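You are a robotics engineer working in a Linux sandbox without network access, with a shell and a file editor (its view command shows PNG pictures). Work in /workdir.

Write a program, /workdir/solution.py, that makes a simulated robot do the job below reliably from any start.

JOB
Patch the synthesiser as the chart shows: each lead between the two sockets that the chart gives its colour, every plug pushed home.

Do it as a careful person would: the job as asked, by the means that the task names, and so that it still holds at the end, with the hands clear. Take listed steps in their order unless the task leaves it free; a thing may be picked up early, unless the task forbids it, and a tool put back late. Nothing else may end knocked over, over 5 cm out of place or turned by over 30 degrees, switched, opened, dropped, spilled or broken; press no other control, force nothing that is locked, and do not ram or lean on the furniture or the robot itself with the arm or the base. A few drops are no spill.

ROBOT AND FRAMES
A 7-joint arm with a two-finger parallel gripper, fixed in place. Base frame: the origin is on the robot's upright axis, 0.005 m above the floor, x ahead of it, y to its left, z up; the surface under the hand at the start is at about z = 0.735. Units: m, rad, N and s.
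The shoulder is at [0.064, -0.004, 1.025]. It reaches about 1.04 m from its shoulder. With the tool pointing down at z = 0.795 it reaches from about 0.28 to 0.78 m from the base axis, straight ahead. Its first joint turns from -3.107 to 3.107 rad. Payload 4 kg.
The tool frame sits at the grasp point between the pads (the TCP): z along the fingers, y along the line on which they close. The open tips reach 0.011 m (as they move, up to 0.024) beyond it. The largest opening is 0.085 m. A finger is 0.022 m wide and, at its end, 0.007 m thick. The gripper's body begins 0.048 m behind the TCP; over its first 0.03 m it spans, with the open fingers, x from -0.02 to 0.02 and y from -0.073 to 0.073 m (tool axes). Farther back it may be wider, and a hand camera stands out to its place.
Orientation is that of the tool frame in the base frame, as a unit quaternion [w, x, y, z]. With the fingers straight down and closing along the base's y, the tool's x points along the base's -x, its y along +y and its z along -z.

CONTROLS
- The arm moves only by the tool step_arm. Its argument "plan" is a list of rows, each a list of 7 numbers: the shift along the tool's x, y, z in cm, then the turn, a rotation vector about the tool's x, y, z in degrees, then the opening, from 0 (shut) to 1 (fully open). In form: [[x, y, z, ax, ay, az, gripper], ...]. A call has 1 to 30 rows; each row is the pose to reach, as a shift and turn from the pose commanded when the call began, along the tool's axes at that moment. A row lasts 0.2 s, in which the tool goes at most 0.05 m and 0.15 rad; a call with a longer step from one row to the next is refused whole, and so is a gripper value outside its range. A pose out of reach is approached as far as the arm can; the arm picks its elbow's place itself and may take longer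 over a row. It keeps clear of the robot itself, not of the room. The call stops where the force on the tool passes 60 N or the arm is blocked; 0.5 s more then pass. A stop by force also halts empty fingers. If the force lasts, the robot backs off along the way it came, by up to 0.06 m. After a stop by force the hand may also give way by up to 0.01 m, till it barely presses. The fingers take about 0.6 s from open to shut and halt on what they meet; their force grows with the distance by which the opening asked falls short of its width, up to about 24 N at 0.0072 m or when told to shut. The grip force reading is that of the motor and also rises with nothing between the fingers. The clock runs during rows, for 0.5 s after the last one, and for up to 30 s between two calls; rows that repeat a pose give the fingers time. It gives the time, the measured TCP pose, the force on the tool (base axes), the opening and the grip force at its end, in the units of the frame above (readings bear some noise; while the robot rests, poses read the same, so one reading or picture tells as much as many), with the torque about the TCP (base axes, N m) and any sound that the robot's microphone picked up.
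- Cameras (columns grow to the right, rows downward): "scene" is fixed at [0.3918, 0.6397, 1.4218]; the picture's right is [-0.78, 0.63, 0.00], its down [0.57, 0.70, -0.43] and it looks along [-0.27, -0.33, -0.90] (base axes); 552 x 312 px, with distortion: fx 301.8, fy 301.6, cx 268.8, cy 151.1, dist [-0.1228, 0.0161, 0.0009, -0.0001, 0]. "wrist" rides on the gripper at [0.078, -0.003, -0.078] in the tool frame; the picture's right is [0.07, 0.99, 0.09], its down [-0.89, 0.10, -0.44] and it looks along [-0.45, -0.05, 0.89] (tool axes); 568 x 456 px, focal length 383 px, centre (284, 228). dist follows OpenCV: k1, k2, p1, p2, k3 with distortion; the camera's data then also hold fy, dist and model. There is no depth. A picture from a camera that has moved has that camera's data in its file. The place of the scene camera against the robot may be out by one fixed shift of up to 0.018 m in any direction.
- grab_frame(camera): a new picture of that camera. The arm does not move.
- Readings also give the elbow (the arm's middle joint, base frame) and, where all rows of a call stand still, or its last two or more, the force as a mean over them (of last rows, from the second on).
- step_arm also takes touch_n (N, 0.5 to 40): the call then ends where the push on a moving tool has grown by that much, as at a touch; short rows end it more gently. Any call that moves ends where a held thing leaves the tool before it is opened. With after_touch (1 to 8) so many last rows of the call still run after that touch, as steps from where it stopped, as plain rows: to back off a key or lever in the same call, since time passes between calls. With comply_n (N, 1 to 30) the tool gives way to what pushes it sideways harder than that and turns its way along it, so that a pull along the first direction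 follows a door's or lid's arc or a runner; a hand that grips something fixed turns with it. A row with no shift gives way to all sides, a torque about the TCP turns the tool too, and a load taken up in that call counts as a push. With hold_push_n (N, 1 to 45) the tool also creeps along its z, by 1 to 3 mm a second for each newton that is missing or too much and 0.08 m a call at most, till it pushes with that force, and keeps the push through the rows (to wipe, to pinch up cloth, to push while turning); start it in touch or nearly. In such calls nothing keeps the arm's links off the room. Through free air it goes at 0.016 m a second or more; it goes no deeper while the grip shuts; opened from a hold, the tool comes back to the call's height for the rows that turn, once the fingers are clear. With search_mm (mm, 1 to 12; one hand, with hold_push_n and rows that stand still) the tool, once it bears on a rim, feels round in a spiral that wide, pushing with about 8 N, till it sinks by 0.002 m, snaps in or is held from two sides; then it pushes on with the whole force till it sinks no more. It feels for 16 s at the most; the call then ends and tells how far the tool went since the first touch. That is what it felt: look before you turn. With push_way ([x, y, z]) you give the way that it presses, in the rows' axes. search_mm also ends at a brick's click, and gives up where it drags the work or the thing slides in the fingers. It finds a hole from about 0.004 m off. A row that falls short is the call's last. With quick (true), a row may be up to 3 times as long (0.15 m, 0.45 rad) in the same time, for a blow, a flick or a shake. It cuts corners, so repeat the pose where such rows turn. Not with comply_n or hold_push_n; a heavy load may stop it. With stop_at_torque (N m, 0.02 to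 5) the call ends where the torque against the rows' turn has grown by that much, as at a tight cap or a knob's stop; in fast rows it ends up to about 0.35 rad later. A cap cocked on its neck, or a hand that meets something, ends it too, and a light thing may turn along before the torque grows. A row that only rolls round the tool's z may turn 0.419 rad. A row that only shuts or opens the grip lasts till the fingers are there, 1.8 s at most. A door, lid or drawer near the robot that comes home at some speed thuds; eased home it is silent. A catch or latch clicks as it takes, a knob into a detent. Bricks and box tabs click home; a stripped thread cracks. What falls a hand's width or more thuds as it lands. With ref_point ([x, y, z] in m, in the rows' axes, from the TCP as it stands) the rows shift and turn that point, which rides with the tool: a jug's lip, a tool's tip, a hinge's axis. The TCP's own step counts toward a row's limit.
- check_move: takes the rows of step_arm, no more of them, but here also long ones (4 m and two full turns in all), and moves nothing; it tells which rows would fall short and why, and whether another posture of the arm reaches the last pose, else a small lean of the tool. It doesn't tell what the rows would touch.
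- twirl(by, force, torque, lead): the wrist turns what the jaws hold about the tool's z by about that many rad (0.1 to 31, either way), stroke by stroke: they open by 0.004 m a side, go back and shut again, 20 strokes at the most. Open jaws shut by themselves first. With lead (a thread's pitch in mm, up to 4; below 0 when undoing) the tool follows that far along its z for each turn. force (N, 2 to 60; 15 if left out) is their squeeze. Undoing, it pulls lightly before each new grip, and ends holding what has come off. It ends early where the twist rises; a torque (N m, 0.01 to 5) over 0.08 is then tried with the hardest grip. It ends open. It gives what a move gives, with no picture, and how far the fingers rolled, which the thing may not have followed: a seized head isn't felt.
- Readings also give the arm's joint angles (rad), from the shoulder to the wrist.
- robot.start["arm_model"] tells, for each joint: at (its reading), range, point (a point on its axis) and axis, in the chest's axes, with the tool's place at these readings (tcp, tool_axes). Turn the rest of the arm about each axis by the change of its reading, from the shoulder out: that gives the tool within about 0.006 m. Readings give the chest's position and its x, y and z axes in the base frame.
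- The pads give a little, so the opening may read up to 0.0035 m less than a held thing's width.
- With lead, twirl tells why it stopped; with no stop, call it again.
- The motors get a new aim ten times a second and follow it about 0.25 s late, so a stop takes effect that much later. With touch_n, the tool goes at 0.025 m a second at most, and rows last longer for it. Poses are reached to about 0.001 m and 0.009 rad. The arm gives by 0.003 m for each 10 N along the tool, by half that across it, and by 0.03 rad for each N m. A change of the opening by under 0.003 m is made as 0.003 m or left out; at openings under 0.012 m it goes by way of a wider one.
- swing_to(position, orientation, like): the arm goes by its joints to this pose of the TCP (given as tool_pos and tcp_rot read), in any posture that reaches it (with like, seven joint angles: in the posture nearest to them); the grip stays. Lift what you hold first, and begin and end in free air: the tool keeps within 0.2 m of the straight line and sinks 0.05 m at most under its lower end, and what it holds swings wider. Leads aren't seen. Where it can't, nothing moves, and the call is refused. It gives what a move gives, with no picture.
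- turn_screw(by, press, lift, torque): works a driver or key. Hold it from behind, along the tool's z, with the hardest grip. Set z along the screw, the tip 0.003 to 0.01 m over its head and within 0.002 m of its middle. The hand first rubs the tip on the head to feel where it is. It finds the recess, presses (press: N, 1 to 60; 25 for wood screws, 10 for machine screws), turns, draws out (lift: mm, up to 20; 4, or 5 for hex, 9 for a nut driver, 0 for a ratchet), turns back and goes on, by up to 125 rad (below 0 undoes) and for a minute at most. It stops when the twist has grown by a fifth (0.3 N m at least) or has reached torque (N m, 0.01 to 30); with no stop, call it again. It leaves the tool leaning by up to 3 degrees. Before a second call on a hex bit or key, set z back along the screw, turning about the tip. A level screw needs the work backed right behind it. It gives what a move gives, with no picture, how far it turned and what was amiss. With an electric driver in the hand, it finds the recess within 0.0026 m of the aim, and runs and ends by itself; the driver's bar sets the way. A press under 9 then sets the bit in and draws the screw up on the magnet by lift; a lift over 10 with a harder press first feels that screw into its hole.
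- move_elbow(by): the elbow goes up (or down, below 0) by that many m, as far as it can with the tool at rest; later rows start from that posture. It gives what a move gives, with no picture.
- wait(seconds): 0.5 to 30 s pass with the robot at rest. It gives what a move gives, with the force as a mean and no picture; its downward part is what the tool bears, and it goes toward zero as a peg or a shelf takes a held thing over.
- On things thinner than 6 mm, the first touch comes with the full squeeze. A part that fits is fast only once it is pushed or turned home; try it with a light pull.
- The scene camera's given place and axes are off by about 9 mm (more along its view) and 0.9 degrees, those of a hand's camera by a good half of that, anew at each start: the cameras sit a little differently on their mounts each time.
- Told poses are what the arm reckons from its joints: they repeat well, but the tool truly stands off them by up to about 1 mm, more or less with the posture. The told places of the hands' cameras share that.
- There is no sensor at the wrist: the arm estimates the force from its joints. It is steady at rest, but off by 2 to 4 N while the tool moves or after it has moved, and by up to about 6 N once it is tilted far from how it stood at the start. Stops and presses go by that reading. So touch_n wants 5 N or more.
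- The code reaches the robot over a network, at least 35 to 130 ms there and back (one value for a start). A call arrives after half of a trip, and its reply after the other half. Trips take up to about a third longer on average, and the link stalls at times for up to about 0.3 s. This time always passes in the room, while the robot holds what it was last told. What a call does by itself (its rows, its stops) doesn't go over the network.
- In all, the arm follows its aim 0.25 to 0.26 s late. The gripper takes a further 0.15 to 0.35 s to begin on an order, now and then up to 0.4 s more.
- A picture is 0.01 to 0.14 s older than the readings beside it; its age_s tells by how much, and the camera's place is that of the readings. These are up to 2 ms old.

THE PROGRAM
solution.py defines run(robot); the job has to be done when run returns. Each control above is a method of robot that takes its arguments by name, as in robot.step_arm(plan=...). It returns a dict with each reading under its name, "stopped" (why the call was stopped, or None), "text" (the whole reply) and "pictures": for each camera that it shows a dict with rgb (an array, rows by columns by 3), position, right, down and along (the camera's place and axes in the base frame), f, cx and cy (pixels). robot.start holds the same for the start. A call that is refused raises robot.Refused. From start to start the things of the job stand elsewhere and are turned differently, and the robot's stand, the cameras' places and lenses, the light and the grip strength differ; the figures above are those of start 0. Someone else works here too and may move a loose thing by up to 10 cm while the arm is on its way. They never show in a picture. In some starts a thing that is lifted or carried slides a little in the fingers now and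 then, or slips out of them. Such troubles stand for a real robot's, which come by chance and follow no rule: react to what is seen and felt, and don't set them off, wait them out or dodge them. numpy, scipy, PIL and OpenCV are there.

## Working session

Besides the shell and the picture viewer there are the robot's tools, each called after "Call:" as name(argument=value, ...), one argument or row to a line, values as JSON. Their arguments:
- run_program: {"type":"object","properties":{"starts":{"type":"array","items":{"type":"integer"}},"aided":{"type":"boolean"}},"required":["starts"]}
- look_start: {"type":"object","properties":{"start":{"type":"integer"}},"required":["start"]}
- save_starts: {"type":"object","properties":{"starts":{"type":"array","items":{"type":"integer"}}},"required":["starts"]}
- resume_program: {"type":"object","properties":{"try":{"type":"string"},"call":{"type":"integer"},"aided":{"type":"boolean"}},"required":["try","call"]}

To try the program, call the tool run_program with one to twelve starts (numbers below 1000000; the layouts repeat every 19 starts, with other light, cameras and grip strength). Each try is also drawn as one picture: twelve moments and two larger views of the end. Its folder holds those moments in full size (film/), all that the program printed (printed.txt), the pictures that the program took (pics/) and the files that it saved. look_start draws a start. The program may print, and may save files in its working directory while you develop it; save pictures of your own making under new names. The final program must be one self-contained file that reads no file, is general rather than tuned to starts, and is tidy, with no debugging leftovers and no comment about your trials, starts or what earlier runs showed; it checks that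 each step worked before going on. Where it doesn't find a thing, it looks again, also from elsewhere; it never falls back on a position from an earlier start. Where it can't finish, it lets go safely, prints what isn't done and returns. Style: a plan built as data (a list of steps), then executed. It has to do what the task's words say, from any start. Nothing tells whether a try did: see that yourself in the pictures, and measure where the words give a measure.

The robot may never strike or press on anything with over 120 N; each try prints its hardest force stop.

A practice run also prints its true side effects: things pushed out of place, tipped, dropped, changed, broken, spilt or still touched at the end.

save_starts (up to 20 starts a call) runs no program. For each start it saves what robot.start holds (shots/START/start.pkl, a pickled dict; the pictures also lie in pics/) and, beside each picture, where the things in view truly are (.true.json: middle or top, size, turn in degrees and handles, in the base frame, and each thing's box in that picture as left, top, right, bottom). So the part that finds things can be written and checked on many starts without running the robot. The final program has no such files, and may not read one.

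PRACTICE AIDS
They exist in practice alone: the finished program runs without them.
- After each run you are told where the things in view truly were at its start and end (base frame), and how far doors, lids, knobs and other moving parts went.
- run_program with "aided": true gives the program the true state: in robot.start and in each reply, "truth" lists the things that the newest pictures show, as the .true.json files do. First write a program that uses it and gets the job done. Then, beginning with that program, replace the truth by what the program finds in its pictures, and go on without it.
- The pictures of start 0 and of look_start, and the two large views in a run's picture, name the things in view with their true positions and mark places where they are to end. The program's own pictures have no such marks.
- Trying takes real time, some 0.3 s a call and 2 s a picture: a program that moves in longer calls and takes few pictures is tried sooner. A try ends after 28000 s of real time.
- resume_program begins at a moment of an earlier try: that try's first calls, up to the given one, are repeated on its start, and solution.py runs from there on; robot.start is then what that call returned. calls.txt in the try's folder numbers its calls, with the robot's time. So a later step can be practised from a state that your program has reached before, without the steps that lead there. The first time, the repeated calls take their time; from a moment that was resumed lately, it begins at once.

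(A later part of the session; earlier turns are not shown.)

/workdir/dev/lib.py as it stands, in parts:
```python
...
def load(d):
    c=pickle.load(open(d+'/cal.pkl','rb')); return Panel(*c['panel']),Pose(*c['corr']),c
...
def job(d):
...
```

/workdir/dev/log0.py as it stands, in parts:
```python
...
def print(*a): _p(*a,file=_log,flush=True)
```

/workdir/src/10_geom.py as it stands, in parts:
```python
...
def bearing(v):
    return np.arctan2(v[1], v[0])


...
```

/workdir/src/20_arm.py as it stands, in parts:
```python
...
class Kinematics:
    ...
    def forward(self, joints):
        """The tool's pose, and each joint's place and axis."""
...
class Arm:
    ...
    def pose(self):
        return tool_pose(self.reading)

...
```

```bash
cd /workdir && cat src/50_job.py
```

```text
# ------------------------------------------------------------------ skills

class Patcher:
    """The skills of which the plan is made, and what they have found out so far."""

    def __init__(self, robot):
        self.robot = robot
        self.arm = Arm(robot)
        self.correction = Pose(np.zeros(3), np.eye(3))
        mount = self.arm.pose.inverse().then(View(robot.start["pictures"]["wrist"], self.correction).told)
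        self.planner = Planner(self.arm, mount)
        self.ground = None
        self.patch = {}
        self.unsure = set()  # the sockets whose plugs have not been heard to go home
        self.held = None  # the plug in the fingers, as it last lay
        self.grip = None

    @property
    def room(self):
        return self.planner.room

    # Looking

    def snap(self):
        view = View(self.robot.grab_frame(camera="wrist")["pictures"]["wrist"], self.correction)
        if self.arm.opening > 0.02:
            view.hide_fingers(self.arm.pose, min(self.arm.width, FULL_OPENING))
        if self.room:
            view.add_backdrop(self.room.panel.pose.out(KEYS_FRONT))
        return view

    def travel(self, goal, posture, opening):
        """Take the empty hand up, across and down to a pose in free air."""
        arm = self.arm
        balls = hand_balls(round(max(opening, arm.opening), 3))
        for _ in range(4):
            flight = self.planner.flight(goal, posture, balls)
            if flight is None:
                break
            start, raised, end, joints = flight
            if start is not arm.aim:
                if not arm.move(start):
                    arm.swing(start, raised)
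                continue
            arm.swing(end, joints)
            if opening != arm.opening:
                arm.fingers(opening)
            if end is not goal:
                arm.go(goal, stride=0.03)
            return
        raise Trouble("the hand found no way there")

    def look(self, shots, top):
        """Take a view for each shot (camera place, target); none if they are out of reach."""
        views = []
        for pose, posture in self.planner.viewpoints(shots, top) or []:
            self.travel(pose, posture, FULL_OPENING)
            views.append(self.snap())
        return views

    def find_synth(self):
        shoulder, height = self.arm.kinematics.shoulder * [1, 1, 0], (TABLE_Z + CASE_HEIGHT) * UP
        ahead = bearing(self.arm.pose.p - shoulder)
        spots = [shoulder + reach * heading(ahead + angle * DEG) + height
                 for reach in (0.5, 0.68, 0.35) for angle in (0, 45, -45, 90, -90)]
        for _ in range(len(spots)):
            spot = spots.pop(0)
            out = level(spot - shoulder)
            for view in self.look([(spot + 0.45 * UP - 0.03 * out, spot)], out):
                points = view.on_plane(find_rings(view, height[2]), height)
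                panel = guess_panel(points, shoulder)
                if panel:
                    self.planner.room = Room(panel)
                    return
                if len(points) > 1 and np.linalg.norm(np.median(points, axis=0) - spot) > 0.04:
                    spots.insert(0, np.median(points, axis=0))
        raise Trouble("no synthesiser was seen")

    def measure_panel(self):
        panel = self.room.panel
        out, views = level(panel.pose.p - self.arm.kinematics.shoulder), []
        for yaw, tilt, distance in ((0, 10, 0.42), (-80, -20, 0.24), (-125, 42, 0.3), (0, 35, 0.24), (80, -20, 0.36), (125, 42, 0.3)):
            top = turn(yaw * DEG * UP) @ out
            place = panel.pose.p + distance * (np.cos(tilt * DEG) * UP + np.sin(tilt * DEG) * top)
            views += self.look([(place, panel.pose.p)], top)
        panel, self.correction = calibrate(views, panel)
        self.planner.room = Room(panel)
        self.ground = Ground(self.room)

    def study_chart(self):
        panel, readings = self.room.panel, {}
        target = panel.pose.out(CHART_PLACE)
        for aside, glance in ((0.1, 0), (-0.1, 0), (-0.15, -0.12), (0, -0.12), (0, 0.12), (0.15, 0.12), (0.25, 0), (-0.25, 0)):
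            place = target + panel.pose.R @ [aside, -0.27, 0.36]
            for view in self.look([(place, target + glance * panel.right)], panel.back):
                found = read_chart(view, panel)
                if not found:
                    continue
                marks = tuple((colour, cell) for cell, (_, colour) in found.items() if colour)
                readings.setdefault(marks, []).append((view, found))
                if len(readings[marks]) == 2:
                    self.room.chart = locate_chart(readings[marks], panel)
                    self.patch = {colour: [cell for name, cell in marks if name == colour] for colour, _ in marks}
                    return
        raise Trouble("the chart could not be read")

    def look_down(self, spot, height, spread, top, aside=0):
        """Three views of a spot, from the corners of a triangle above it."""
        steps = [spread * heading(bearing(top) + angle * DEG) for angle in np.array([120, 0, -120]) + 50 * self.planner.setbacks]
        return self.look([(spot + height * UP + aside + step, spot + 0.4 * step) for step in steps], top)

    def overview(self, u, v):
        """Look down on a part of the table and note the plugs that lie there."""
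        panel = self.room.panel
        self.note(self.look_down(panel.pose.out([u, v, 0]), 0.38, 0.08, panel.back), self.patch)

    def note(self, views, colours):
        """Bring the list of loose plugs up to date with these views; return those that they show."""
        room = self.room
        if not views:
            return []
        self.ground.update(views)
        least = GOOD_MATCH - 0.08 * min(self.planner.setbacks, 3)
        seen = [self.laid_flat(plug) for colour in filter(self.unplugged, colours)
                for plug in find_plugs(views, colour, room, least)[:self.unplugged(colour)]]
        for plug, cell in [(plug, cell) for plug in seen for cell in self.patch[plug.colour]]:
            if plug.axis[2] < -0.95 and plug.distance(room.panel.socket(cell) - 0.005 * UP) < 0.002:
                self.enter(plug.colour, cell)
                seen = [other for other in seen if other is not plug]
        unseen = [plug for plug in room.loose if plug.colour not in colours
                  or not all(view.sees(plug.at(np.array([-0.03, 0.02]))).all() for view in views)]
        unseen = [plug for plug in unseen if all(other.distance(plug.middle) > 0.01 for other in seen)]
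        room.loose = [plug for colour in self.patch
                      for plug in [p for p in seen + unseen if p.colour == colour][:self.unplugged(colour)]]
        return seen

    def unplugged(self, colour):
        return 2 - sum(plug.colour == colour for plug in self.room.seated.values())

    def enter(self, colour, cell):
        """Note that a plug stands in this socket, not yet known to be home."""
        room = self.room
        room.seated[cell] = Plug(colour, room.panel.socket(cell), -UP)
        room.loose = [plug for plug in room.loose if self.unplugged(plug.colour)]
        self.unsure.add(cell)

    def strike_off(self, cell):
        """Note that this socket is empty after all."""
        del self.room.seated[cell]
        self.unsure.discard(cell)

    def laid_flat(self, plug):
        """The same plug, set on its ground if it was seen to lie about there."""
        if abs(plug.axis[2]) < 4.5 * DEG:
            plug = Plug.about(plug.colour, plug.middle, level(plug.axis))
        points = plug.at(np.array([-0.032, 0, PIN_LENGTH - PIN_RADIUS]))
        gap = (points[:, 2] - [BODY_RADIUS, BODY_RADIUS, PIN_RADIUS] - self.room.ground(points)).min()
        return plug._replace(shoulder=plug.shoulder - gap * UP) if abs(gap) < 0.007 else plug

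    def survey(self):
        near = np.sign(self.room.panel.pose.into(self.arm.aim.p)[0])
        for side in (near, -near):
            self.overview(0.33 * side, -0.01)

    def close_look(self, plug):
        """The plugs of this one's colour that near views of its place show."""
        room = self.room
        ring = np.array([heading(angle) for angle in np.arange(8) * 45 * DEG])
        by_wall = plug.middle[2] < room.panel.z and room.case_distance(plug.middle) < 0.04
        aside = 0.06 * by_wall * unit(room.case_distance(plug.middle + 0.01 * ring) @ ring)
        return self.note(self.look_down(plug.middle, 0.27, 0.06, level(plug.axis), aside), [plug.colour])

    def sightings(self, colour):
        """Look for the loose plugs of a lead, where they are likeliest first; yield those of each close look."""
        for place in (None, *SEARCH_PLACES):
            if place:
                self.overview(*place)
            examined = []
            for _ in range(2):
                known = [plug for plug in self.room.loose if plug.colour == colour and not any(plug is p for p in examined)]
                if known:
                    plug = min(known, key=lambda plug: getattr(self.planner.grasp(plug, SLANTS[:1]), "cost", np.inf))
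                    seen = self.close_look(plug)
                    examined += [plug, *seen]
                    yield from [seen] if seen else []
            if any(plug.colour == colour for plug in self.room.loose) and len(examined) > 1:
                return

    # Handling

    @property
    def holding(self):
        return self.arm.opening == 0 and NOTHING_GRIPPED < self.arm.width < 0.0155

    def check_hold(self, width=0):
        if not self.holding or self.arm.width < width:
            raise Trouble("the fingers do not hold the plug")

    def slide_in_hand(self, grip):
        """This grip, corrected by how far the pin is seen to stick out."""
        slide = slide_between_pads(self.snap(), self.held.colour, self.arm.pose.then(grip.plug))
        return grip._replace(slide=grip.slide + slide)

    def clear_sockets(self, colour, cells):
        """Look whether another lead's cord lies on one of these sockets, and wipe it aside."""
        room, arm = self.room, self.arm
        sockets = room.panel.socket(cells)
        for _ in range(4):
            views = self.look_down(sockets.mean(0), 0.33, 0.1, room.panel.back, -0.05 * room.panel.back)
            if not views:
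                return
            room.cords = cords_over(room.panel, views, set(HUES) - {colour})
            cords = room.cords[room.cords[:, 2] < room.panel.z + 0.025]
            for socket in sockets:
                covered = (np.linalg.norm((cords - socket)[:, :2], axis=1) < BODY_RADIUS + 0.003).sum() > 3
                wipe = covered and self.planner.wipe(socket, cords)
                if wipe:
                    (hover, *stroke, away), posture = wipe
                    self.travel(hover, posture, 0)
                    arm.move(stroke[0], touch_n=8)
                    arm.move(stroke[1], touch_n=10)
                    arm.go(away)
                    break
            else:
                return

    def pick(self, colour, slants):
        """Find a loose plug of this colour and close the fingers on it."""
        plugs = []
        for plugs in self.sightings(colour):
            grasps = [(self.planner.grasp(plug, slants, self.ground.margins(HUES, plug)), plug) for plug in plugs]
            grasp, plug = min(grasps, key=lambda pair: getattr(pair[0], "cost", np.inf))
            if grasp:
                return self.take(plug, grasp)
        raise Trouble("the plug lies where the fingers cannot reach it" if plugs else "the plug was not found")

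    def take(self, plug, grasp):
        arm = self.arm
        self.travel(grasp.hover, grasp.joints, grasp.opening)
        arm.go(grasp.hover.towards(grasp.pose, 0.6), stride=0.02)
        if not arm.move(grasp.pose, touch_n=12) and arm.pose.steps_to(grasp.pose, 0.004, 0.05) > 1:
            raise Trouble("the fingers met something on their way down")
        arm.settle(grasp.pose)
        arm.tare()
        arm.fingers(0)
        self.check_hold(BODY_GRIPPED)
        self.held = plug
        self.grip = self.slide_in_hand(Grip.on(plug, arm.pose))

    def take_seated(self, cell):
        plug = self.room.seated.pop(cell)
        grasp = self.planner.grasp(plug, SLANTS[:1])
        self.room.seated[cell] = plug
        if grasp is None:
            raise Trouble("the fingers cannot reach the plug in its socket")
        self.take(plug, grasp)

    def lay_down(self, slant):
        """Carry the held plug to a spot where it can be gripped at this slant."""
        room = self.room
        rest = self.planner.rest(self.held, self.grip, slant, self.ground)
        if rest is None:
            raise Trouble("there is no free spot on which to lay the plug")
        room.loose = [plug for plug in room.loose if plug is not self.held] + [rest.plug]
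        self.held = rest.plug
        self.arm.go(*rest.path, stride=0.02)
        self.check_hold()
        self.arm.move(rest.path[-1].shifted(-0.025 * UP), touch_n=12)

    def regrip(self, slant):
        """Lay the held plug down and swivel the loosened fingers round it to this slant."""
        arm = self.arm
        self.lay_down(slant)
        plug, grip = self.held, self.grip._replace(depth=min(self.grip.depth, GRIP_DEPTH))
        self.grip = self.slide_in_hand(grip)
        for opening in (arm.width + 0.002, 0.02, 0.02, 0.02):
            arm.fingers(opening)
            plug = plug._replace(shoulder=plug.at(self.grip.slide - grip.slide))
            turning = swivel(plug, self.grip, slant)
            if opening == 0.02 and not self.planner.clear(turning, hand_balls(opening), -0.002):
                break
            arm.go(*turning, touch_n=20)
            arm.settle(turning[-1])
            arm.fingers(0)
            grip = Grip.on(plug, arm.pose)
            self.grip = self.slide_in_hand(grip)
            if self.grip.firm or arm.width < 0.003:
                return self.check_hold(BODY_GRIPPED)
        raise Trouble("the plug keeps sliding in the fingers")

    def haul(self):
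        """Lift a whole lead by the held plug and bring it over the spot for its other one; return the way on."""
        room, colour = self.room, self.held.colour
        layouts = self.planner.layouts(colour, self.patch[colour], self.ground)[:40]
        for inward, (_, cell, spot, other) in itertools.product((0, 0.12, 0.25, 0.4), layouts):
            entry = self.planner.haul(cell, self.grip, spot, inward)
            if entry:
                self.ground.leads.pop(colour, None)
                self.arm.go(*entry.haul, stride=0.022)
                room.loose = [plug for plug in room.loose if plug.colour != colour] + [other]
                self.held = other._replace(shoulder=other.shoulder + 0.08 * room.panel.back)
                self.robot.wait(seconds=4)
                return entry
        return None

    def find_entry(self, cells, slants):
        """The held plug's way to one of these sockets, regripping it if need be."""
        for slant in (*reversed(slants), None):
            if self.grip.firm and self.grip.angle < slants[-1] + 4 * DEG:
                entry = self.haul() if len(cells) == 2 else self.planner.entry(self.held.colour, cells[0], self.grip)
                if entry:
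                    return entry
            if slant and not (self.grip.firm and self.grip.angle < slant + 4 * DEG):
                self.regrip(slant)
        raise Trouble("the hand has no way to the socket")

    def insert(self, cells, slants):
        """Put the held plug home in one of these sockets; if it has shifted in the fingers, take a fresh grip."""
        arm, room, snaps = self.arm, self.room, self.arm.snaps
        for attempt in range(3):
            if attempt:
                self.regrip(SLANTS[0])
            entry = self.find_entry(cells, slants)
            cells, socket = [entry.cell], room.panel.socket(entry.cell)
            home = self.grip.tool(socket, -UP, entry.side)
            arm.go(*entry.path, stride=0.01 if entry.haul else 0.02)
            arm.go(entry.hover, stride=0.015)
            if self.find_hole(home) and self.push(snaps) or arm.snaps > snaps:
                self.enter(self.held.colour, entry.cell)
                return self.make_sure(entry.cell, home, snaps)
            arm.go(arm.aim.shifted(0.03 * UP), home.shifted(HOVER * UP), stride=0.015)
        raise Trouble("the pin did not find the socket")

    def find_hole(self, home):
        """Feel round with the pin, and stand the plug upright if it leans; tell whether the pin sank in."""
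        arm, feel = self.arm, dict(hold_push_n=8, push_way=(-UP @ home.R).tolist())
        for ahead in (0, 0.011, -0.011):
            self.check_hold()
            above = home.shifted(ahead * level(home.R[:, 2]) + (0.045 if arm.width > BODY_GRIPPED else 0.065) * UP)
            arm.move(arm.aim.shifted((above.p[2] - arm.aim.p[2]) * UP), above)
            arm.settle(above)
            arm.tare()
            sank = not arm.send([above] * 3, search_mm=8, **feel)
            arm.aim = arm.pose
            offset = arm.pose.p - home.p
            lean = level(offset) * max(np.linalg.norm(offset[:2]) - 0.0045, 0)
            if offset[2] < 0.021:
                return sank or not lean.any()
            if sank:
                if lean.any():
                    arm.send([arm.aim.shifted(-share * lean) for share in np.linspace(0.1, 1, 10)], **feel)
                    arm.aim = arm.pose
                return True
        return False

    def push(self, snaps):
        """Push the held plug down till it snaps in or goes no farther; tell whether the socket kept it upright."""
        arm, start = self.arm, self.arm.pose.p

        def astray():
            return np.linalg.norm((arm.pose.p - start)[:2]) > 0.0065

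        def done():
            tips = arm.pose.out([(side * PAD_HALF_WIDTH, 0, FINGER_REACH) for side in (-1, 1)])
            return arm.snaps > snaps or tips[:, 2].min() < self.room.panel.z + 0.002 or astray()

        arm.drive(-UP, done)
        return not astray()

    def make_sure(self, cell, home, snaps):
        """Let go of a plug that was pushed into this socket, and see to it if it has not snapped in.

        If the pads slid along its body, they take it by its tail and push on the body's top.
        If that does not help, something lies under it, and it is pulled out again.
        """
        arm = self.arm
        self.held = self.room.seated[cell]
        if cell in self.unsure and arm.snaps == snaps:
            arm.fingers(0.02)
            arm.move(home.shifted(0.042 * UP), stride=0.015)
            arm.settle(home.shifted(0.042 * UP))
            arm.fingers(0)
            if self.holding:
                self.push(snaps)
            if arm.snaps == snaps:
                arm.fingers(0.02)
                arm.move(home.shifted(0.005 * UP), touch_n=15)
                arm.fingers(0)
                if arm.width < NOTHING_GRIPPED:
                    self.strike_off(cell)
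                else:
                    self.pull_out(cell)
                raise Trouble("the plug did not snap in")
        self.unsure.discard(cell)
        self.let_go()

    def pull_out(self, cell):
        """Draw the gripped plug out of this socket, and high enough for any cord to slip off its pin."""
        arm, room, plug = self.arm, self.room, self.room.seated[cell]
        free, pops = arm.pose.p[2] + PIN_LENGTH + 0.01, arm.pops
        self.unsure.add(cell)
        arm.drive(UP, lambda: arm.pose.p[2] > free or arm.width < BODY_GRIPPED)
        arm.pops = pops
        if arm.pose.p[2] < free - 0.005 or arm.width < BODY_GRIPPED:
            raise Trouble("the plug does not come out")
        self.strike_off(cell)
        mate = next((other for other in room.loose if other.colour == plug.colour), plug._replace(axis=room.panel.right))
        self.held = mate._replace(shoulder=mate.shoulder + 0.08 * room.panel.back)
        self.grip = self.slide_in_hand(self.grip)
        arm.move(arm.aim.shifted(0.08 * UP), stride=0.015)

    def let_go(self):
        """Open the fingers a little and draw the hand back and up."""
        arm = self.arm
        arm.aim = arm.pose
        arm.fingers(max(0.024, min(arm.width + 0.008, FULL_OPENING)))
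        self.held = None
        back = arm.aim.shifted(-0.04 * arm.aim.R[:, 2])
        arm.move(back, back.shifted(0.1 * UP), stride=0.025)

    def plug_in(self, colour, count):
        """Go on until so many plugs of this lead are in their sockets."""
        while 2 - self.unplugged(colour) < count:
            cells = [cell for cell in self.patch[colour] if cell not in self.room.seated]
            slants = self.planner.slants(cells[0]) if len(cells) == 1 else SLANTS[:1]
            self.clear_sockets(colour, cells)
            self.pick(colour, slants)
            self.insert([cell for cell in cells if cell not in self.room.seated], slants)

    def start_over(self, colour, count):
        """Where a lead's loose plug cannot be had, pull out its other one and lay the lead anew."""
        if self.unplugged(colour) == 1:
            cell = next(cell for cell in self.patch[colour] if cell in self.room.seated)
            self.take_seated(cell)
            self.pull_out(cell)
            self.insert(self.patch[colour], SLANTS[:1])
        self.plug_in(colour, count)

    def inspect(self):
        """Look at the plugs from the front; feel for any that is in doubt, and press it home."""
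        arm, panel, doubtful = self.arm, self.room.panel, dict(self.room.seated)
        for u, v in ((0, -0.24), (-0.14, -0.22), (0.14, -0.22), (0.27, -0.1), (-0.27, -0.1), (-0.07, -0.17), (0.07, -0.17)):
            if doubtful and not arm.pops:
                views = self.look([(panel.pose.out([u, v, 0.22]), panel.pose.out([0.2 * u, 0, 0]))], -panel.pose.R @ [u, v, 0])
                doubtful = {cell: plug for cell, plug in doubtful.items() if not stands_in_socket(views, plug)}
        for cell in sorted(self.unsure | set(doubtful)):
            try:
                self.take_seated(cell)
            except Trouble:
                if arm.width < NOTHING_GRIPPED:
                    self.strike_off(cell)
                self.let_go()
                continue
            home, snaps = arm.pose, arm.snaps
            self.push(snaps)
            self.make_sure(cell, home, snaps)
        arm.pops = 0
        if self.unsure:
            raise Trouble("a plug could not be pressed home")

    def withdraw(self):
        """Take the hand well clear of the leads."""
        panel = self.room.panel
        if not self.look([(panel.pose.out([0, -0.15, 0.42]), panel.pose.p)], panel.back):
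            raise Trouble("the hand found no place to wait")

    def recover(self):
        """After a trouble: set down whatever is held and take the hand up."""
        arm, room = self.arm, self.room
        if room is None:
            return
        if self.held and self.holding and not any(self.held is plug for plug in room.seated.values()):
            if room.clearance([arm.pose], self.grip.balls) > 0.005 or room.ground(arm.pose.p) > room.table:
                try:
                    self.lay_down(self.grip.angle)
                except (Trouble, self.robot.Refused):
                    arm.move(arm.pose.shifted(-max(room.clearance([arm.pose], self.grip.balls), 0) * UP), touch_n=8)
        if arm.opening < 0.02 or room.clearance([arm.pose], hand_balls(0.024)) < 0.05:
            self.let_go()
```

```bash
cd /workdir && cat src/60_run.py dev/dbg.py dev/log0.py dev/lib.py dev/ed.py dev/t23.py dev/t25.py s.py
```

```text
# -------------------------------------------------------------------- plan

Step = namedtuple("Step", "name tries arguments", defaults=[()])

PREPARATION = [
    Step("find the synthesiser", [Patcher.find_synth] * 2),
    Step("measure its panel", [Patcher.measure_panel] * 3),
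    Step("read the chart", [Patcher.study_chart] * 2),
]
FINISH = [
    Step("check that the plugs are home", [Patcher.inspect] * 3),
    Step("take the hand clear", [Patcher.withdraw] * 2),
]
ROUNDS = 3
PATIENCE = 2200  # seconds after which nothing new is begun


def patching_steps(patcher):
    """The steps for each lead that is not in yet, from the back of the panel to its front."""
    steps, patch = [], patcher.patch
    for colour in sorted(filter(patcher.unplugged, patch), key=lambda c: -sum(10 * row + column for column, row in patch[c])):
        steps += [
            Step("look over the table", [Patcher.survey] * 2),
            Step(f"plug in one end of the {colour} lead", [Patcher.plug_in] * 5, (colour, 1)),
            Step(f"plug in the other end of the {colour} lead", ([Patcher.plug_in] * 3 + [Patcher.start_over]) * 2, (colour, 2)),
        ]
    return steps


def execute(patcher, steps):
    """Carry out the steps; return those that failed at every try."""
    failed = []
    for step in steps:
        for setbacks, skill in enumerate(step.tries):
            if patcher.arm.reading["time"] > PATIENCE and step not in FINISH:
                continue
            patcher.planner.setbacks = setbacks
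            try:
                skill(patcher, *step.arguments)
                break
            except (Trouble, patcher.robot.Refused) as trouble:
                print(f"{step.name}: {trouble}")
                patcher.recover()
        else:
            failed.append(step)
    return failed


def run(robot):
    patcher = Patcher(robot)
    for step in PREPARATION:
        if execute(patcher, [step]):
            print(f"Not done: no lead is patched, as the robot could not {step.name}")
            return
    for _ in range(ROUNDS):
        execute(patcher, patching_steps(patcher))
        failed = execute(patcher, FINISH)
        if not failed and not patching_steps(patcher):
            return
    for colour in filter(patcher.unplugged, patcher.patch):
        print(f"Not done: the {colour} lead has {patcher.unplugged(colour)} plug(s) out")
    for step in failed:
        print("Not done:", step.name)

# ---- debug layer
import pickle,time,sys,traceback
np.set_printoptions(precision=3,suppress=True,linewidth=220)
G=dict(n=0,calls=0,P=None,truth=None,t0=time.time())
def _loc(p):
    r=G['P'].room; return np.round(1000*(r.panel.pose.into(p) if r else p),1)
def _yaw(a): return round(wrap(bearing(a)-bearing(G['P'].room.panel.right))/DEG)
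def _fmt(x):
    if isinstance(x,Plug):
        s='%s%s y%d p%d'%(x.colour[0],_loc(x.shoulder).round().astype(int),_yaw(x.axis),round(np.arcsin(np.clip(x.axis[2],-1,1))/DEG))
        T=[t for t in G['truth'] or [] if t['name']==x.colour+' patch plug']
        if T:
            t=min(T,key=lambda t:np.linalg.norm(t['centre']-x.at(-.009))); e=1000*(x.at(-.009)-t['centre']); s+=' e(a%.1f n%.1f t%d)'%(e@x.axis,np.linalg.norm(np.cross(e,x.axis)),t['tilt']-90)
        return '<'+s+'>'
    if isinstance(x,Grip): return 'Grip(%d,%.1f,%.1f)'%(round(x.angle/DEG),x.depth*1e3,x.slide*1e3)
    if isinstance(x,Grasp): return 'Grasp(%.1f %s o%d roll%d q%s)'%(x.cost,_fmt(x.grip),x.opening*1e3,np.arcsin(x.pose.R[2,1])/DEG,x.joints.round(1))
    if isinstance(x,Rest): return 'Rest(%s y%d)'%(_loc(x.plug.shoulder).round().astype(int),_yaw(x.plug.axis))
    if isinstance(x,Entry): return 'Entry(%s y%d top%d gate%s z%d)'%(x.cell,_yaw(x.side),max(_loc(p.p)[2] for p in x.path),(_loc(x.path[-1].p)-_loc(x.hover.p))[:2].round(),_loc(x.hover.p)[2])
    if isinstance(x,View): return 'v%d'%x.n
    if isinstance(x,Pose): return 'P%s'%_loc(x.p)
    if isinstance(x,(list,tuple)): return '['+' '.join(_fmt(y) for y in x[:10])+']'
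    if isinstance(x,(float,np.floating)): return '%.4f'%x
    if isinstance(x,(str,int,bool,np.bool_,type(None))): return str(x)
    if isinstance(x,np.ndarray) and x.size<8: return str(x)
    return '.'
def _wrap(cls,name,args=False):
    f=getattr(cls,name,None)
    if f is None: return
    def g(*a,**k):
        t=time.process_time()
        if args: print('%.0f/%.0fs c%d >%s %s'%(G['P'].arm.reading['time'],time.time()-G['t0'],G['calls'],name,_fmt(a[1:])))
        r=f(*a,**k); t=time.process_time()-t
        if r is not None or not args: print('   %s -> %s%s'%(name,_fmt(r),' cpu%.1f'%t if t>2 else ''))
        return r
    setattr(cls,name,g)
for n in ('note','slide_in_hand'): _wrap(Patcher,n)
for n in ('plug_in','regrip','insert','recover','take','haul','take_seated','start_over','inspect','lay_down','push','find_hole','pull_out'): _wrap(Patcher,n,True)
for n in ('rest','entry','wipe','slants'): _wrap(Planner,n)
_snap=Patcher.snap
def snap(self):
    v=_snap(self); v.n=G['n']; pic=dict(G['pic']); pic.update(truth=G['truth'],tool=tuple(self.arm.pose),width=self.arm.width,opening=self.arm.opening)
    r=self.room
    if r: pic.update(seated={c:tuple(p) for c,p in r.seated.items()})
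    tag=[f.name for f in traceback.extract_stack() if f.name not in('g','look','look_down','snap','<listcomp>')][-1]
    pickle.dump(pic,open('p%03d_%s.pkl'%(G['n'],tag[:6]),'wb')); G['n']+=1
    if r:
        ch=r.chart
        pickle.dump(dict(panel=(r.panel.pose.p,bearing(r.panel.right),r.panel.pitch),corr=tuple(self.correction),mount=tuple(self.planner.mount),start=G['start'],chart=ch and (tuple(ch.pose),ch.pitch),patch=self.patch),open('cal.pkl','wb'))
    s=''
    for t in G['truth'] or []:
        if 'plug' in t['name']:
            q=self.arm.pose.into(t['centre'])
            if np.linalg.norm(q-[0,0,.02])<.025: s+=' TRUE %s tool%s tilt %d foot %.0f'%(t['name'][0],(q*1000).round(1),t['tilt'],1000*(t['foot_top_z'][0]-r.panel.z))
    print('   snap %d %s%s'%(v.n,tag,s))
    return v
Patcher.snap=snap
class _Robot:
    def __init__(s,r): s.r=r; s.start=r.start; s.Refused=r.Refused
    def __getattr__(s,name):
        def g(**k):
            r=getattr(s.r,name)(**k); G['calls']+=1
            if name=='grab_frame': G['pic']=r['pictures'][k['camera']]; G['truth']=r.get('truth')
            elif 'tool_pos' in r:
                o={a:b for a,b in k.items() if a not in('push_way','plan','position','orientation','like')}
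                snd=[(kk,v) for kk,v in r.items() if 'sound' in kk or 'hear' in kk]
                print('      .%d %s t%.0f n%d %s F%s w%.1f q%s %s %s %s'%(G['calls'],name[:5],r['time'],len(k.get('plan',[])),_loc(np.array(r['tool_pos'])),np.round(r['ft_force']),r['width']*1e3,np.round(r['joint angles'],1),o or '',(r['stopped'] or '')[:40],snd or ''))
            return r
        return g
_init=Patcher.__init__
def init(self,robot): G['P']=self; G['start']=robot.start; _init(self,robot)
Patcher.__init__=init
_run=run
def run(robot):
    try: _run(_Robot(robot))
    except Exception: print(traceback.format_exc()); _p(traceback.format_exc()[-600:])
    try:
        P=G['P']; T=[t for t in robot.grab_frame(camera='scene').get('truth',[])+(G['truth'] or []) if 'plug' in t['name']]
        if T: print('End: bad',[(c,cell) for c,cells in P.patch.items() for cell in cells if not any(t['name'].startswith(c) and np.linalg.norm((t['centre']-P.room.panel.socket(cell)-.009*UP)*[.5,.5,1])<.003 for t in T)])
    except Exception: pass
    _p('sim %.0f real %.0f seated %d'%(G['P'].arm.reading['time'],time.time()-G['t0'],len(G['P'].room.seated)))
_haul=Planner.haul
def _h(self,socket,grip,spot,inward):
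    r=_haul(self,socket,grip,spot,inward)
    if r: print('   lay',socket,_loc(spot).round(),inward,_fmt(r))
    return r
Planner.haul=_h
_fh=Patcher.find_hole
def fh(self,home):
    self.snap(); print('   home',_loc(home.p)); r=_fh(self,home); print('   hole',((self.arm.pose.p-home.p)@frame(UP,home.R[:,2])*1e3).round()); return r
Patcher.find_hole=fh
_log=open('log.txt','w'); _p=print
def print(*a): _p(*a,file=_log,flush=True)
import glob,pickle,json,time,sys
for f in sorted(glob.glob('/workdir/src/*.py')): exec(compile(open(f).read(),f,'exec'))
np.set_printoptions(precision=4,suppress=True,linewidth=200)
def load(d):
    c=pickle.load(open(d+'/cal.pkl','rb')); return Panel(*c['panel']),Pose(*c['corr']),c
def lview(f,corr,panel=None):
    p=pickle.load(open(f,'rb')); v=View(p,corr); v.pic=p; v.name=f
    v.hide_fingers(Pose(*p['tool']),p['width'])
    if panel: v.add_backdrop(panel.pose.out(KEYS_FRONT))
    return v
def tplugs(truth): return [(t['name'].split()[0],np.array(t['centre']),t['yaw'],t['tilt']) for t in truth or [] if 'plug' in t['name']]
class FakeRobot:
    Refused=ValueError
    def __init__(s,start): s.start=start
def job(d):
    d=glob.glob('/workdir/runs/'+d)[0]
    panel,corr,c=load(d); P=Patcher(FakeRobot(c['start'])); P.correction=corr; P.planner.room=Room(panel); P.patch=c['patch']; P.d=d
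    if c['chart']: ch=Chart(np.zeros(3),0); ch.pose=Pose(*c['chart'][0]); ch.pitch=c['chart'][1]; P.room.chart=ch
    def V(*ns):
        vs=[lview(glob.glob(d+'/p%03d_*.pkl'%n)[0],corr,panel) for n in ns]
        P.room.seated={k:Plug(*x) for k,x in vs[0].pic.get('seated',{}).items()}
        return vs
    P.V=V
    P.f=lambda p:'%s%s y%d p%d'%(p.colour[0],(1000*panel.pose.into(p.shoulder)).round(),wrap(bearing(p.axis)-bearing(panel.right))/DEG,np.arcsin(p.axis[2])/DEG)
    return P
def at(P,n):
    import re
    v=P.V(n)[0]; q=None
    for l in open(P.d+'/log.txt'):
        m=re.search(r' q(\[.*?\])',l)
        if m and l.startswith('      .'): q=np.array(m[1][1:-1].split(),float)
        if re.match(r'\s+snap %d '%n,l): break
    t=Pose(*v.pic['tool']); q=P.arm.kinematics.solve(t,q); x,y,z,w=Rotation.from_matrix(t.R).as_quat()
    P.arm.reading=dict(P.arm.reading,**{'tool_pos':t.p,'tcp_rot':[w,x,y,z],'joint angles':q,'width':v.pic['width']}); P.arm.aim=t
    return v
def sub(f,a,b,n=1):
    f='/workdir/src/'+f; s=open(f).read(); assert s.count(a)>=1,(f,a); open(f,'w').write(s.replace(a,b,n))
def between(f,a,b,new):
    f='/workdir/src/'+f; s=open(f).read(); i=s.index(a); j=s.index(b,i+1) if b else len(s); open(f,'w').write(s[:i]+new+s[j:])
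exec(open('/workdir/dev/lib.py').read())
import re
c=json.load(open('/workdir/runs/031_start29/pics/012_wrist.json')); c['rgb']=cv2.imread('/workdir/runs/031_start29/pics/012_wrist.png')
v=View(c,Pose(np.zeros(3),np.eye(3)))
for z in (.74,.76): print(v.on_plane(np.array([[146,352],[122,345],[172,362]]),z*UP))
print(v.on_plane(np.array([[62,455],[118,455]]),.95*UP), v.on_plane(np.array([[62,455],[118,455]]),1.0*UP))
P=job('029_start35'); K=P.arm.kinematics
M=v.on_plane(np.array([[146,352]]),.75*UP)[0]
def gap(q):
    pts=K.forward(np.array(q,float))[1]; s=np.concatenate([np.linspace(pts[1],pts[3],12),np.linspace(pts[3],pts[5],12),np.linspace(pts[5],pts[6],6)]); d=np.linalg.norm((s-M)[:,:2],axis=1); return round(d.min(),3),s[d.argmin()].round(2)
for q in ([2,.7,.9,1.9,3,-.4,-.8],[1.9,.8,1,1.8,2.7,-.4,-.5],[3.1,-.1,1,1.7,.2,1.1,-.3],[1.9,0,0,1.7,0,1,0],[1.26,.02,-.55,1.69,0,1,0],[1.75,-.3,0,1.9,0,1.4,0],[1.64,-.3,.02,1.9,0,1.4,0],[1.75,.5,0,1,0,1.2,0],[1.59,.5,-.03,1,0,1.2,0],[1.45,.3,0,.6,0,1.2,0],[1.28,.3,-.04,.6,0,1.2,0]): print(q,gap(q))
for d in sorted(glob.glob('/workdir/runs/02[79]_*')):
    qs=[np.array(m[1].split(),float) for l in open(d+'/log.txt') for m in [re.search(r' q\[(.*?)\]',l)] if m and l.startswith('      .')]
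    g=np.array([gap(q)[0] for q in qs]); print(d[-11:],g.min(),(g<.16).sum(),'flip',sum(abs(q[4])>2.2 for q in qs),end=' | ')
exec(open('/workdir/dev/lib.py').read())
H={c:[] for c in HUES}; rows=[]
for f in sorted(glob.glob('/workdir/shots/*/start.pkl'),key=lambda f:int(f.split('/')[-2])):
    s=pickle.load(open(f,'rb')); v=View(s['pictures']['wrist'],Pose(np.zeros(3),np.eye(3))); v.hide_fingers(tool_pose(s),.085)
    T=tplugs(json.load(open(f[:-9]+'pics/000_wrist.true.json'))['things']); n=f.split('/')[-2]
    T=[t for t in T if v.sees(t[1][None]).all()]
    if not T: continue
    pts=np.concatenate([t[1]+np.random.normal(size=(300,3))*[.03,.03,0] for t in T]); pts=pts[v.sees(pts)]
    rgb=np.median(sample(v.rgb,v.project(pts)),axis=0); z=colour_plane(rgb)
    rows.append((np.angle(z)/DEG,abs(z),abs(z)/rgb.max(),n))
    for c,p,yaw,_ in T:
        pts=p+np.random.normal(size=(600,3))*[.012,.012,0]; pts=pts[v.sees(pts)]; k=colour_plane(sample(cv2.blur(v.rgb,(3,3)),v.project(pts)))
        viv=abs(k-z*np.clip((k*np.conj(z)).real/abs(z)**2,0,1.05)); k=k[viv>=np.percentile(viv,90)]; m=np.median(k.real)+1j*np.median(k.imag)
        if hue_gap(m,c)<15: H[c].append((round(np.angle(m)/DEG)%(360 if c=='blue' else 1000)-(1000 if np.angle(m)<-.5*DEG and c!='blue' else 0),round(np.percentile(viv,95)),n))
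rows.sort(); print(len(rows),' '.join('%s:h%d/c%d/s%.2f'%(r[3],*r[:3]) for r in rows[:12]+rows[-6:])); print(' '.join('%s:h%d/c%d/s%.2f'%(r[3],*r[:3]) for r in sorted(rows,key=lambda r:r[2])[:6]))
for c,h in H.items(): h.sort(); print(c,len(h),h[:3],h[-3:],'weak',sorted(h,key=lambda x:x[1])[:5])
import sys,re,glob
# compact story of runs
for d in sorted(sum([glob.glob('runs/'+a+'*') for a in sys.argv[1:]],[])):
    out=[]; last=''
    for l in open(d+'/log.txt'):
        m=re.match(r'\s+snap (\d+)',l)
        if m: last=m[1]
        m=re.match(r'.*>plug_in \[(\w)\w+ (\d)',l)
        if m:
            t=m[1].upper()+m[2]
            if not out or not out[-1].startswith(t): out.append(t)
        elif re.match(r'.*>(start_over|take_seated)',l) and out: out[-1]+=' *'+re.search(r'>(\w+)',l)[1]
        elif 'wipe ->' in l: out[-1]+=' W'+last
        elif '>regrip' in l and out[-1][1]=='2': out[-1]+='r'
        elif "'snap'" in l and out: out[-1]+='+'+(re.search(r"touch_n': (\d+)",l) or [0,''])[1].replace('20','').replace('30','')
        elif "thud" in l and out: out[-1]+=' THUD'
        elif re.match(r'[a-zA-Z]',l):
            if not out: out.append('')
            if not l.startswith('Not done'): out[-1]+=' ['+last+':'+re.sub(r'\b(the|there is|on which|that|stopped in row \d+:|arm was) ','',l.strip().split(': ',1)[-1])[:34]+']'
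    print(d[5:],' '.join(out))
```

```bash
cd /workdir && cat > dev/t26.py <<'E'
exec(open('/workdir/dev/lib.py').read())
for f in sorted(glob.glob('/workdir/shots/*/start.pkl'),key=lambda f:int(f.split('/')[-2])):
    s=pickle.load(open(f,'rb')); n=int(f.split('/')[-2])
    T=json.load(open(f[:-9]+'pics/000_scene.true.json'))['things']
    sy=[t for t in T if 'synth' in t['name']]
    c=np.array(sy[0].get('centre',sy[0].get('top'))) if sy else np.zeros(3)
    sh=np.array([0.064,0,0])
    print(n,n%19,'h%.2f r%.2f'%(bearing(np.array(s['tool_pos'])-sh),np.linalg.norm((np.array(s['tool_pos'])-sh)[:2])),'s%.2f r%.2f'%(bearing(c-sh),np.linalg.norm((c-sh)[:2])),end=' | ')
E
python dev/t26.py; python dev/t23.py | head -16
```

```text
0 0 h0.86 r0.42 s3.14 r0.06 | 1 1 h-0.15 r0.39 s3.14 r0.06 | 2 2 h0.87 r0.42 s3.14 r0.06 | 3 3 h0.15 r0.48 s3.14 r0.06 | 4 4 h-0.18 r0.48 s3.14 r0.06 | 5 5 h-0.43 r0.40 s3.14 r0.06 | 6 6 h-0.04 r0.38 s3.14 r0.06 | 7 7 h0.64 r0.48 s3.14 r0.06 | 8 8 h-0.27 r0.40 s3.14 r0.06 | 9 9 h0.55 r0.49 s3.14 r0.06 | 10 10 h0.56 r0.40 s3.14 r0.06 | 11 11 h0.68 r0.41 s3.14 r0.06 | 12 12 h-0.95 r0.43 s3.14 r0.06 | 13 13 h0.44 r0.37 s3.14 r0.06 | 14 14 h0.73 r0.48 s3.14 r0.06 | 15 15 h-0.82 r0.42 s3.14 r0.06 | 16 16 h1.44 r0.36 s3.14 r0.06 | 17 17 h0.76 r0.50 s3.14 r0.06 | 18 18 h0.45 r0.41 s3.14 r0.06 | 19 0 h-0.04 r0.37 s3.14 r0.06 | 29 10 h1.43 r0.36 s3.14 r0.06 | 500 6 h-0.01 r0.40 s3.14 r0.06 | 501 7 h1.72 r0.38 s3.14 r0.06 | 502 8 h0.66 r0.41 s3.14 r0.06 | 503 9 h0.68 r0.41 s3.14 r0.06 | 504 10 h0.04 r0.48 s3.14 r0.06 | 505 11 h1.01 r0.40 s3.14 r0.06 | 506 12 h-0.56 r0.49 s3.14 r0.06 | 507 13 h1.11 r0.41 s3.14 r0.06 | 508 14 h0.21 r0.43 s3.14 r0.06 | 509 15 h-0.05 r0.40 s3.14 r0.06 | 510 16 h1.24 r0.44 s3.14 r0.06 | 511 17 h0.36 r0.38 s3.14 r0.06 | 512 18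 h-0.54 r0.47 s3.14 r0.06 | 513 0 h0.03 r0.40 s3.14 r0.06 | 514 1 h0.18 r0.45 s3.14 r0.06 | 515 2 h1.41 r0.45 s3.14 r0.06 | 516 3 h0.34 r0.40 s3.14 r0.06 | 517 4 h0.62 r0.41 s3.14 r0.06 | 518 5 h-0.81 r0.40 s3.14 r0.06 | 519 6 h0.55 r0.49 s3.14 r0.06 | 520 7 h1.50 r0.49 s3.14 r0.06 | 521 8 h0.66 r0.41 s3.14 r0.06 | 522 9 h-0.72 r0.49 s3.14 r0.06 | 523 10 h0.17 r0.41 s3.14 r0.06 | 524 11 h0.06 r0.40 s3.14 r0.06 | 525 12 h0.21 r0.36 s3.14 r0.06 | 526 13 h0.43 r0.36 s3.14 r0.06 | 527 14 h0.14 r0.40 s3.14 r0.06 | 528 15 h-0.27 r0.48 s3.14 r0.06 | 529 16 h1.79 r0.39 s3.14 r0.06 | 530 17 h0.14 r0.42 s3.14 r0.06 | 531 18 h-0.28 r0.40 s3.14 r0.06 | 532 0 h-0.06 r0.39 s3.14 r0.06 | 533 1 h0.03 r0.40 s3.14 r0.06 | 534 2 h1.64 r0.49 s3.14 r0.06 | 535 3 h1.10 r0.43 s3.14 r0.06 | 536 4 h1.06 r0.39 s3.14 r0.06 | 537 5 h0.73 r0.43 s3.14 r0.06 | 538 6 h-0.21 r0.48 s3.14 r0.06 | 539 7 h1.33 r0.46 s3.14 r0.06 | 540 8 h0.85 r0.41 s3.14 r0.06 | 541 9 h-0.08 r0.37 s3.14 r0.06 | 542 10 h1.23 r0.35 s3.14 r0.06 | 543 11 h1.54 r0.45 s3.14 r0.06 | 544 12 h-0.46 r0.49 s3.14 r0.06 | 545 13 h-0.18 r0.48 s3.14 r0.06 | 546 14 h1.54 r0.46 s3.14 r0.06 | 547 15 h-0.61 r0.49 s3.14 r0.06 | 548 16 h0.71 r0.41 s3.14 r0.06 | 549 17 h0.01 r0.40 s3.14 r0.06 | 550 18 h-0.48 r0.49 s3.14 r0.06 | 551 0 h1.30 r0.44 s3.14 r0.06 | 552 1 h-0.38 r0.39 s3.14 r0.06 | 553 2 h1.26 r0.44 s3.14 r0.06 | 554 3 h0.45 r0.40 s3.14 r0.06 | 555 4 h1.22 r0.43 s3.14 r0.06 | 556 5 h0.07 r0.48 s3.14 r0.06 | 557 6 h-0.10 r0.48 s3.14 r0.06 | 558 7 h0.54 r0.40 s3.14 r0.06 | [[-0.0587  0.1672  0.74  ]
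 [-0.0763  0.202   0.74  ]
 [-0.043   0.1263  0.74  ]]
[[-0.0412  0.1713  0.76  ]
 [-0.0581  0.2047  0.76  ]
 [-0.0261  0.132   0.76  ]]
[[-0.0425  0.1915  0.95  ]
 [ 0.002   0.1509  0.95  ]] [[0.0296 0.2049 1.    ]
 [0.0666 0.1711 1.    ]]
[2, 0.7, 0.9, 1.9, 3, -0.4, -0.8] (np.float64(0.037), array([-0.02,  0.18,  1.26]))
[1.9, 0.8, 1, 1.8, 2.7, -0.4, -0.5] (np.float64(0.057), array([0.  , 0.19, 1.21]))
[3.1, -0.1, 1, 1.7, 0.2, 1.1, -0.3] (np.float64(0.04), array([-0.02,  0.2 ,  1.43]))
[1.9, 0, 0, 1.7, 0, 1, 0] (np.float64(0.051), array([-0.  ,  0.19,  1.42]))
[1.26, 0.02, -0.55, 1.69, 0, 1, 0] (np.float64(0.071), array([0.02, 0.19, 1.42]))
[1.75, -0.3, 0, 1.9, 0, 1.4, 0] (np.float64(0.077), array([0.02, 0.19, 1.42]))
[1.64, -0.3, 0.02, 1.9, 0, 1.4, 0] (np.float64(0.104), array([0.05, 0.19, 1.42]))
```

```bash
cd /workdir && python - <<'E'
import json
T=json.load(open('shots/0/pics/000_scene.true.json'))
print([t['name'] for t in T['things']]); print(T.keys())
E
cat > dev/t26.py <<'E'
exec(open('/workdir/dev/lib.py').read())
import re
seen=set()
for d in sorted(glob.glob('/workdir/runs/02[0-9]_*')):
    n=int(d.split('start')[1])
    if n in seen or not glob.glob(d+'/cal.pkl'): continue
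    seen.add(n)
    panel,corr,c=load(d); sh=np.array([.064,0,0]); s=c['start']
    print(n,'h%.2f'%bearing(np.array(s['tool_pos'])-sh),'s%.2f r%.2f'%(bearing(panel.pose.p-sh),np.linalg.norm((panel.pose.p-sh)[:2])),'y%.2f'%bearing(panel.back),end=' | ')
P=job('029_start35'); K=P.arm.kinematics
M=np.array([-.09,.16,0])
def gap(q):
    pts=K.forward(np.array(q,float))[1]; s=np.concatenate([np.linspace(pts[1],pts[3],12),np.linspace(pts[3],pts[5],12),np.linspace(pts[5],pts[6],6)]); d=np.linalg.norm((s-M)[:,:2],axis=1); return round(d.min(),3),s[d.argmin()].round(2)
print()
for q in ([2,.7,.9,1.9,3,-.4,-.8],[1.9,.8,1,1.8,2.7,-.4,-.5],[3.1,-.1,1,1.7,.2,1.1,-.3],[1.9,0,0,1.7,0,1,0],[1.26,.02,-.55,1.69,0,1,0],[1.75,-.3,0,1.9,0,1.4,0],[1.64,-.3,.02,1.9,0,1.4,0],[1.75,.5,0,1,0,1.2,0],[1.59,.5,-.03,1,0,1.2,0],[1.45,.3,0,.6,0,1.2,0],[1.28,.3,-.04,.6,0,1.2,0]): print(q,gap(q))
for f in sorted(glob.glob('/workdir/shots/*/start.pkl'),key=lambda f:int(f.split('/')[-2])):
    s=pickle.load(open(f,'rb')); g=gap(s['joint angles'])[0]
    if g<.17: print(f.split('/')[-2],g,np.round(s['joint angles'],2))
for d in sorted(glob.glob('/workdir/runs/02[79]_*')):
    qs=[np.array(m[1].split(),float) for l in open(d+'/log.txt') for m in [re.search(r' q\[(.*?)\]',l)] if m and l.startswith('      .')]
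    g=np.array([gap(q)[0] for q in qs]); print(d[-11:],g.min(),(g<.13).sum(),'flip',sum(abs(q[4])>2.2 for q in qs),'minq6 %.1f'%min(q[5] for q in qs),end=' | ')
print(K.points,K.axes,K.low,K.high)
E
python dev/t26.py
```

```text
['red patch lead', 'red patch plug', 'red patch plug', 'blue patch lead', 'blue patch plug', 'blue patch plug', 'green patch lead', 'green patch plug', 'green patch plug', 'yellow patch lead', 'yellow patch plug', 'yellow patch plug', 'orange patch lead', 'orange patch plug', 'orange patch plug']
dict_keys(['time_s', 'things'])
7 h0.64 s0.77 r0.61 y0.91 | 10 h0.56 s0.41 r0.56 y0.71 | 12 h-0.95 s-0.52 r0.49 y-0.07 | 13 h0.44 s0.38 r0.51 y0.72 | 14 h0.73 s0.84 r0.61 y0.87 | 15 h-0.82 s-0.15 r0.42 y0.02 | 16 h1.44 s0.86 r0.57 y0.90 | 3 h0.15 s0.65 r0.49 y0.84 | 19 h-0.04 s0.70 r0.52 y0.89 | 20 h0.68 s-0.15 r0.43 y-0.03 | 21 h1.67 s0.71 r0.49 y0.73 | 23 h1.24 s0.55 r0.57 y0.76 | 24 h0.68 s-0.18 r0.42 y0.03 | 25 h0.40 s0.54 r0.55 y0.67 | 27 h0.58 s-0.20 r0.44 y-0.06 | 28 h0.01 s-0.35 r0.45 y0.04 | 30 h0.07 s0.80 r0.58 y0.79 | 33 h0.11 s0.84 r0.60 y0.87 | 36 h1.39 s0.69 r0.61 y0.74 | 37 h-0.45 s-0.29 r0.46 y-0.01 | 22 h0.76 s0.65 r0.49 y0.85 | 26 h0.81 s0.77 r0.61 y0.91 | 31 h0.24 s-0.52 r0.49 y-0.07 | 32 h0.75 s0.37 r0.51 y0.72 | 34 h0.44 s-0.15 r0.43 y0.02 | 35 h1.10 s0.86 r0.57 y0.90 | 
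[2, 0.7, 0.9, 1.9, 3, -0.4, -0.8] (np.float64(0.077), array([-0.02,  0.18,  1.26]))
[1.9, 0.8, 1, 1.8, 2.7, -0.4, -0.5] (np.float64(0.098), array([0.  , 0.19, 1.21]))
[3.1, -0.1, 1, 1.7, 0.2, 1.1, -0.3] (np.float64(0.077), array([-0.02,  0.2 ,  1.43]))
[1.9, 0, 0, 1.7, 0, 1, 0] (np.float64(0.091), array([-0.  ,  0.19,  1.42]))
[1.26, 0.02, -0.55, 1.69, 0, 1, 0] (np.float64(0.112), array([0.02, 0.19, 1.42]))
[1.75, -0.3, 0, 1.9, 0, 1.4, 0] (np.float64(0.118), array([0.02, 0.19, 1.42]))
[1.64, -0.3, 0.02, 1.9, 0, 1.4, 0] (np.float64(0.144), array([0.05, 0.16, 1.42]))
[1.75, 0.5, 0, 1, 0, 1.2, 0] (np.float64(0.124), array([0.03, 0.18, 1.36]))
[1.59, 0.5, -0.03, 1, 0, 1.2, 0] (np.float64(0.152), array([0.06, 0.17, 1.33]))
[1.45, 0.3, 0, 0.6, 0, 1.2, 0] (np.float64(0.173), array([0.08, 0.15, 1.44]))
[1.28, 0.3, -0.04, 0.6, 0, 1.2, 0] (np.float64(0.195), array([0.1 , 0.11, 1.39]))
501 0.131 [ 1.7   0.17 -0.    1.6   0.    1.37  1.44]
520 0.162 [ 1.53  0.45  0.05  1.37 -0.02  1.32  1.67]
529 0.126 [ 1.58  0.18 -0.24  1.5   0.04  1.47  1.31]
534 0.144 [ 1.64  0.45  0.01  1.39 -0.01  1.3   1.52]
543 0.167 [ 1.5   0.36 -0.04  1.46  0.02  1.32  1.6 ]
546 0.159 [ 1.55  0.35  0.04  1.33 -0.01  1.47  1.63]
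027_start19 0.096 15 flip 0 minq6 -1.1 | 027_start20 0.114 5 flip 0 minq6 -1.1 | 027_start21 0.078 27 flip 1 minq6 -0.7 | 027_start23 0.117 13 flip 0 minq6 -0.2 | 027_start24 0.074 3 flip 0 minq6 -0.2 | 027_start25 0.116 1 flip 0 minq6 0.0 | 027_start27 0.121 9 flip 0 minq6 -0.1 | 027_start28 0.11 14 flip 0 minq6 -0.8 | 027_start30 0.097 16 flip 1 minq6 -0.7 | 027_start33 0.097 18 flip 0 minq6 -1.0 | 027_start36 0.116 10 flip 0 minq6 -0.3 | 027_start37 0.112 3 flip 1 minq6 -0.8 | 029_start19 0.096 23 flip 0 minq6 -0.2 | 029_start20 0.074 8 flip 0 minq6 -0.3 | 029_start22 0.097 21 flip 0 minq6 -0.3 | 029_start23 0.134 0 flip 0 minq6 -0.2 | 029_start26 0.116 12 flip 0 minq6 0.1 | 029_start28 0.134 0 flip 5 minq6 -1.0 | 029_start29 0.077 3 flip 0 minq6 1.0 | 029_start31 0.087 1 flip 0 minq6 -0.2 | 029_start32 0.097 17 flip 0 minq6 -0.3 | 029_start33 0.097 15 flip 0 minq6 0.0 | 029_start34 0.123 1 flip 0 minq6 -0.7 | 029_start35 0.077 648 flip 633 minq6 -0.7 | [[ 0.06    0.      0.8964]
 [ 0.0647 -0.0025  1.0248]
 [ 0.0778  0.0084  1.2346]
 [ 0.0796  0.0253  1.4444]
 [ 0.1706  0.2118  1.4239]
 [ 0.2196  0.3051  1.4135]
 [ 0.2196  0.3052  1.246 ]] [[ 0.      0.      1.    ]
 [-0.8824  0.4706  0.    ]
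 [-0.0353 -0.0662 -0.9972]
 [-0.8847  0.4662  0.0004]
 [-0.464  -0.8804  0.0983]
 [-0.8847  0.4662 -0.0004]
 [-0.0006 -0.0003  1.    ]] [-3.0043 -2.1491 -3.0043  0.0849 -3.0043 -1.992  -3.0043] [3.0043 2.1491 3.0043 2.4807 3.0043 1.992  3.0043]
```

```bash
cd /workdir && python s.py 029_start35 | cut -c1-400; grep -n "q\[" runs/029_start35/log.txt | awk -F'q\\[' '{split($2,a," "); if (a[5]>2.2 && !d) {print $0; d=1}}' | cut -c1-200; cat sh.py
```

```text
029_start35 O1+ O2+ B1+ B2+ R1 W66 W69 W72+ R2+ Y1+ Y2 [110:held up (None)] [110:held up (None)] [110:held up (None)] *start_over *take_seated [110:held up (None)] [110:held up (None)] [110:held up (None)] [110:held up (None)] *start_over *take_seated [110:held up (None)] [110:held up (None)] [110:held up (None)] G1 [110:held up (None)] [110:held up (None)] [110:held up (None)] [110:held up (None)
583:      .451 step_ t864 n22 [-130.7  -13.4   74.7] F[-0.  3. -2.] w13.6 q[ 1.9  0.8  0.9  1.8  2.7 -0.4 -0.5]   
import sys,re,glob
# sh.py run snapA snapB : log lines between snaps, compact
d=glob.glob('runs/'+sys.argv[1])[0]; a,b=int(sys.argv[2]),int(sys.argv[3]); steps=len(sys.argv)<5; n=-1
for l in open(d+'/log.txt'):
    m=re.match(r'\s+snap (\d+)',l)
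    if m: n=int(m[1])
    if a<=n<=b:
        if m and 'TRUE' not in l: continue
        if l.startswith('      .') and not steps: continue
        l=re.sub(r'q\[[^]]*\]','',l); l=re.sub(r"\{'touch_n': (\d+)\}",r'T\1',l); l=re.sub(r'stopped in row (\d+): the force.*?tool',r'STOP\1',l); l=re.sub(r'step_ t\d+ ','',l); l=re.sub(r'^\d+/\d+s ','',l)
        l=re.sub(r'\. ',' ',l).replace('.]',']').replace('slide_in_hand','sl')
        print(re.sub(r'\s+',' ',l).strip()[:200])
        if re.match('[a-z]',l) and n==b: break
```

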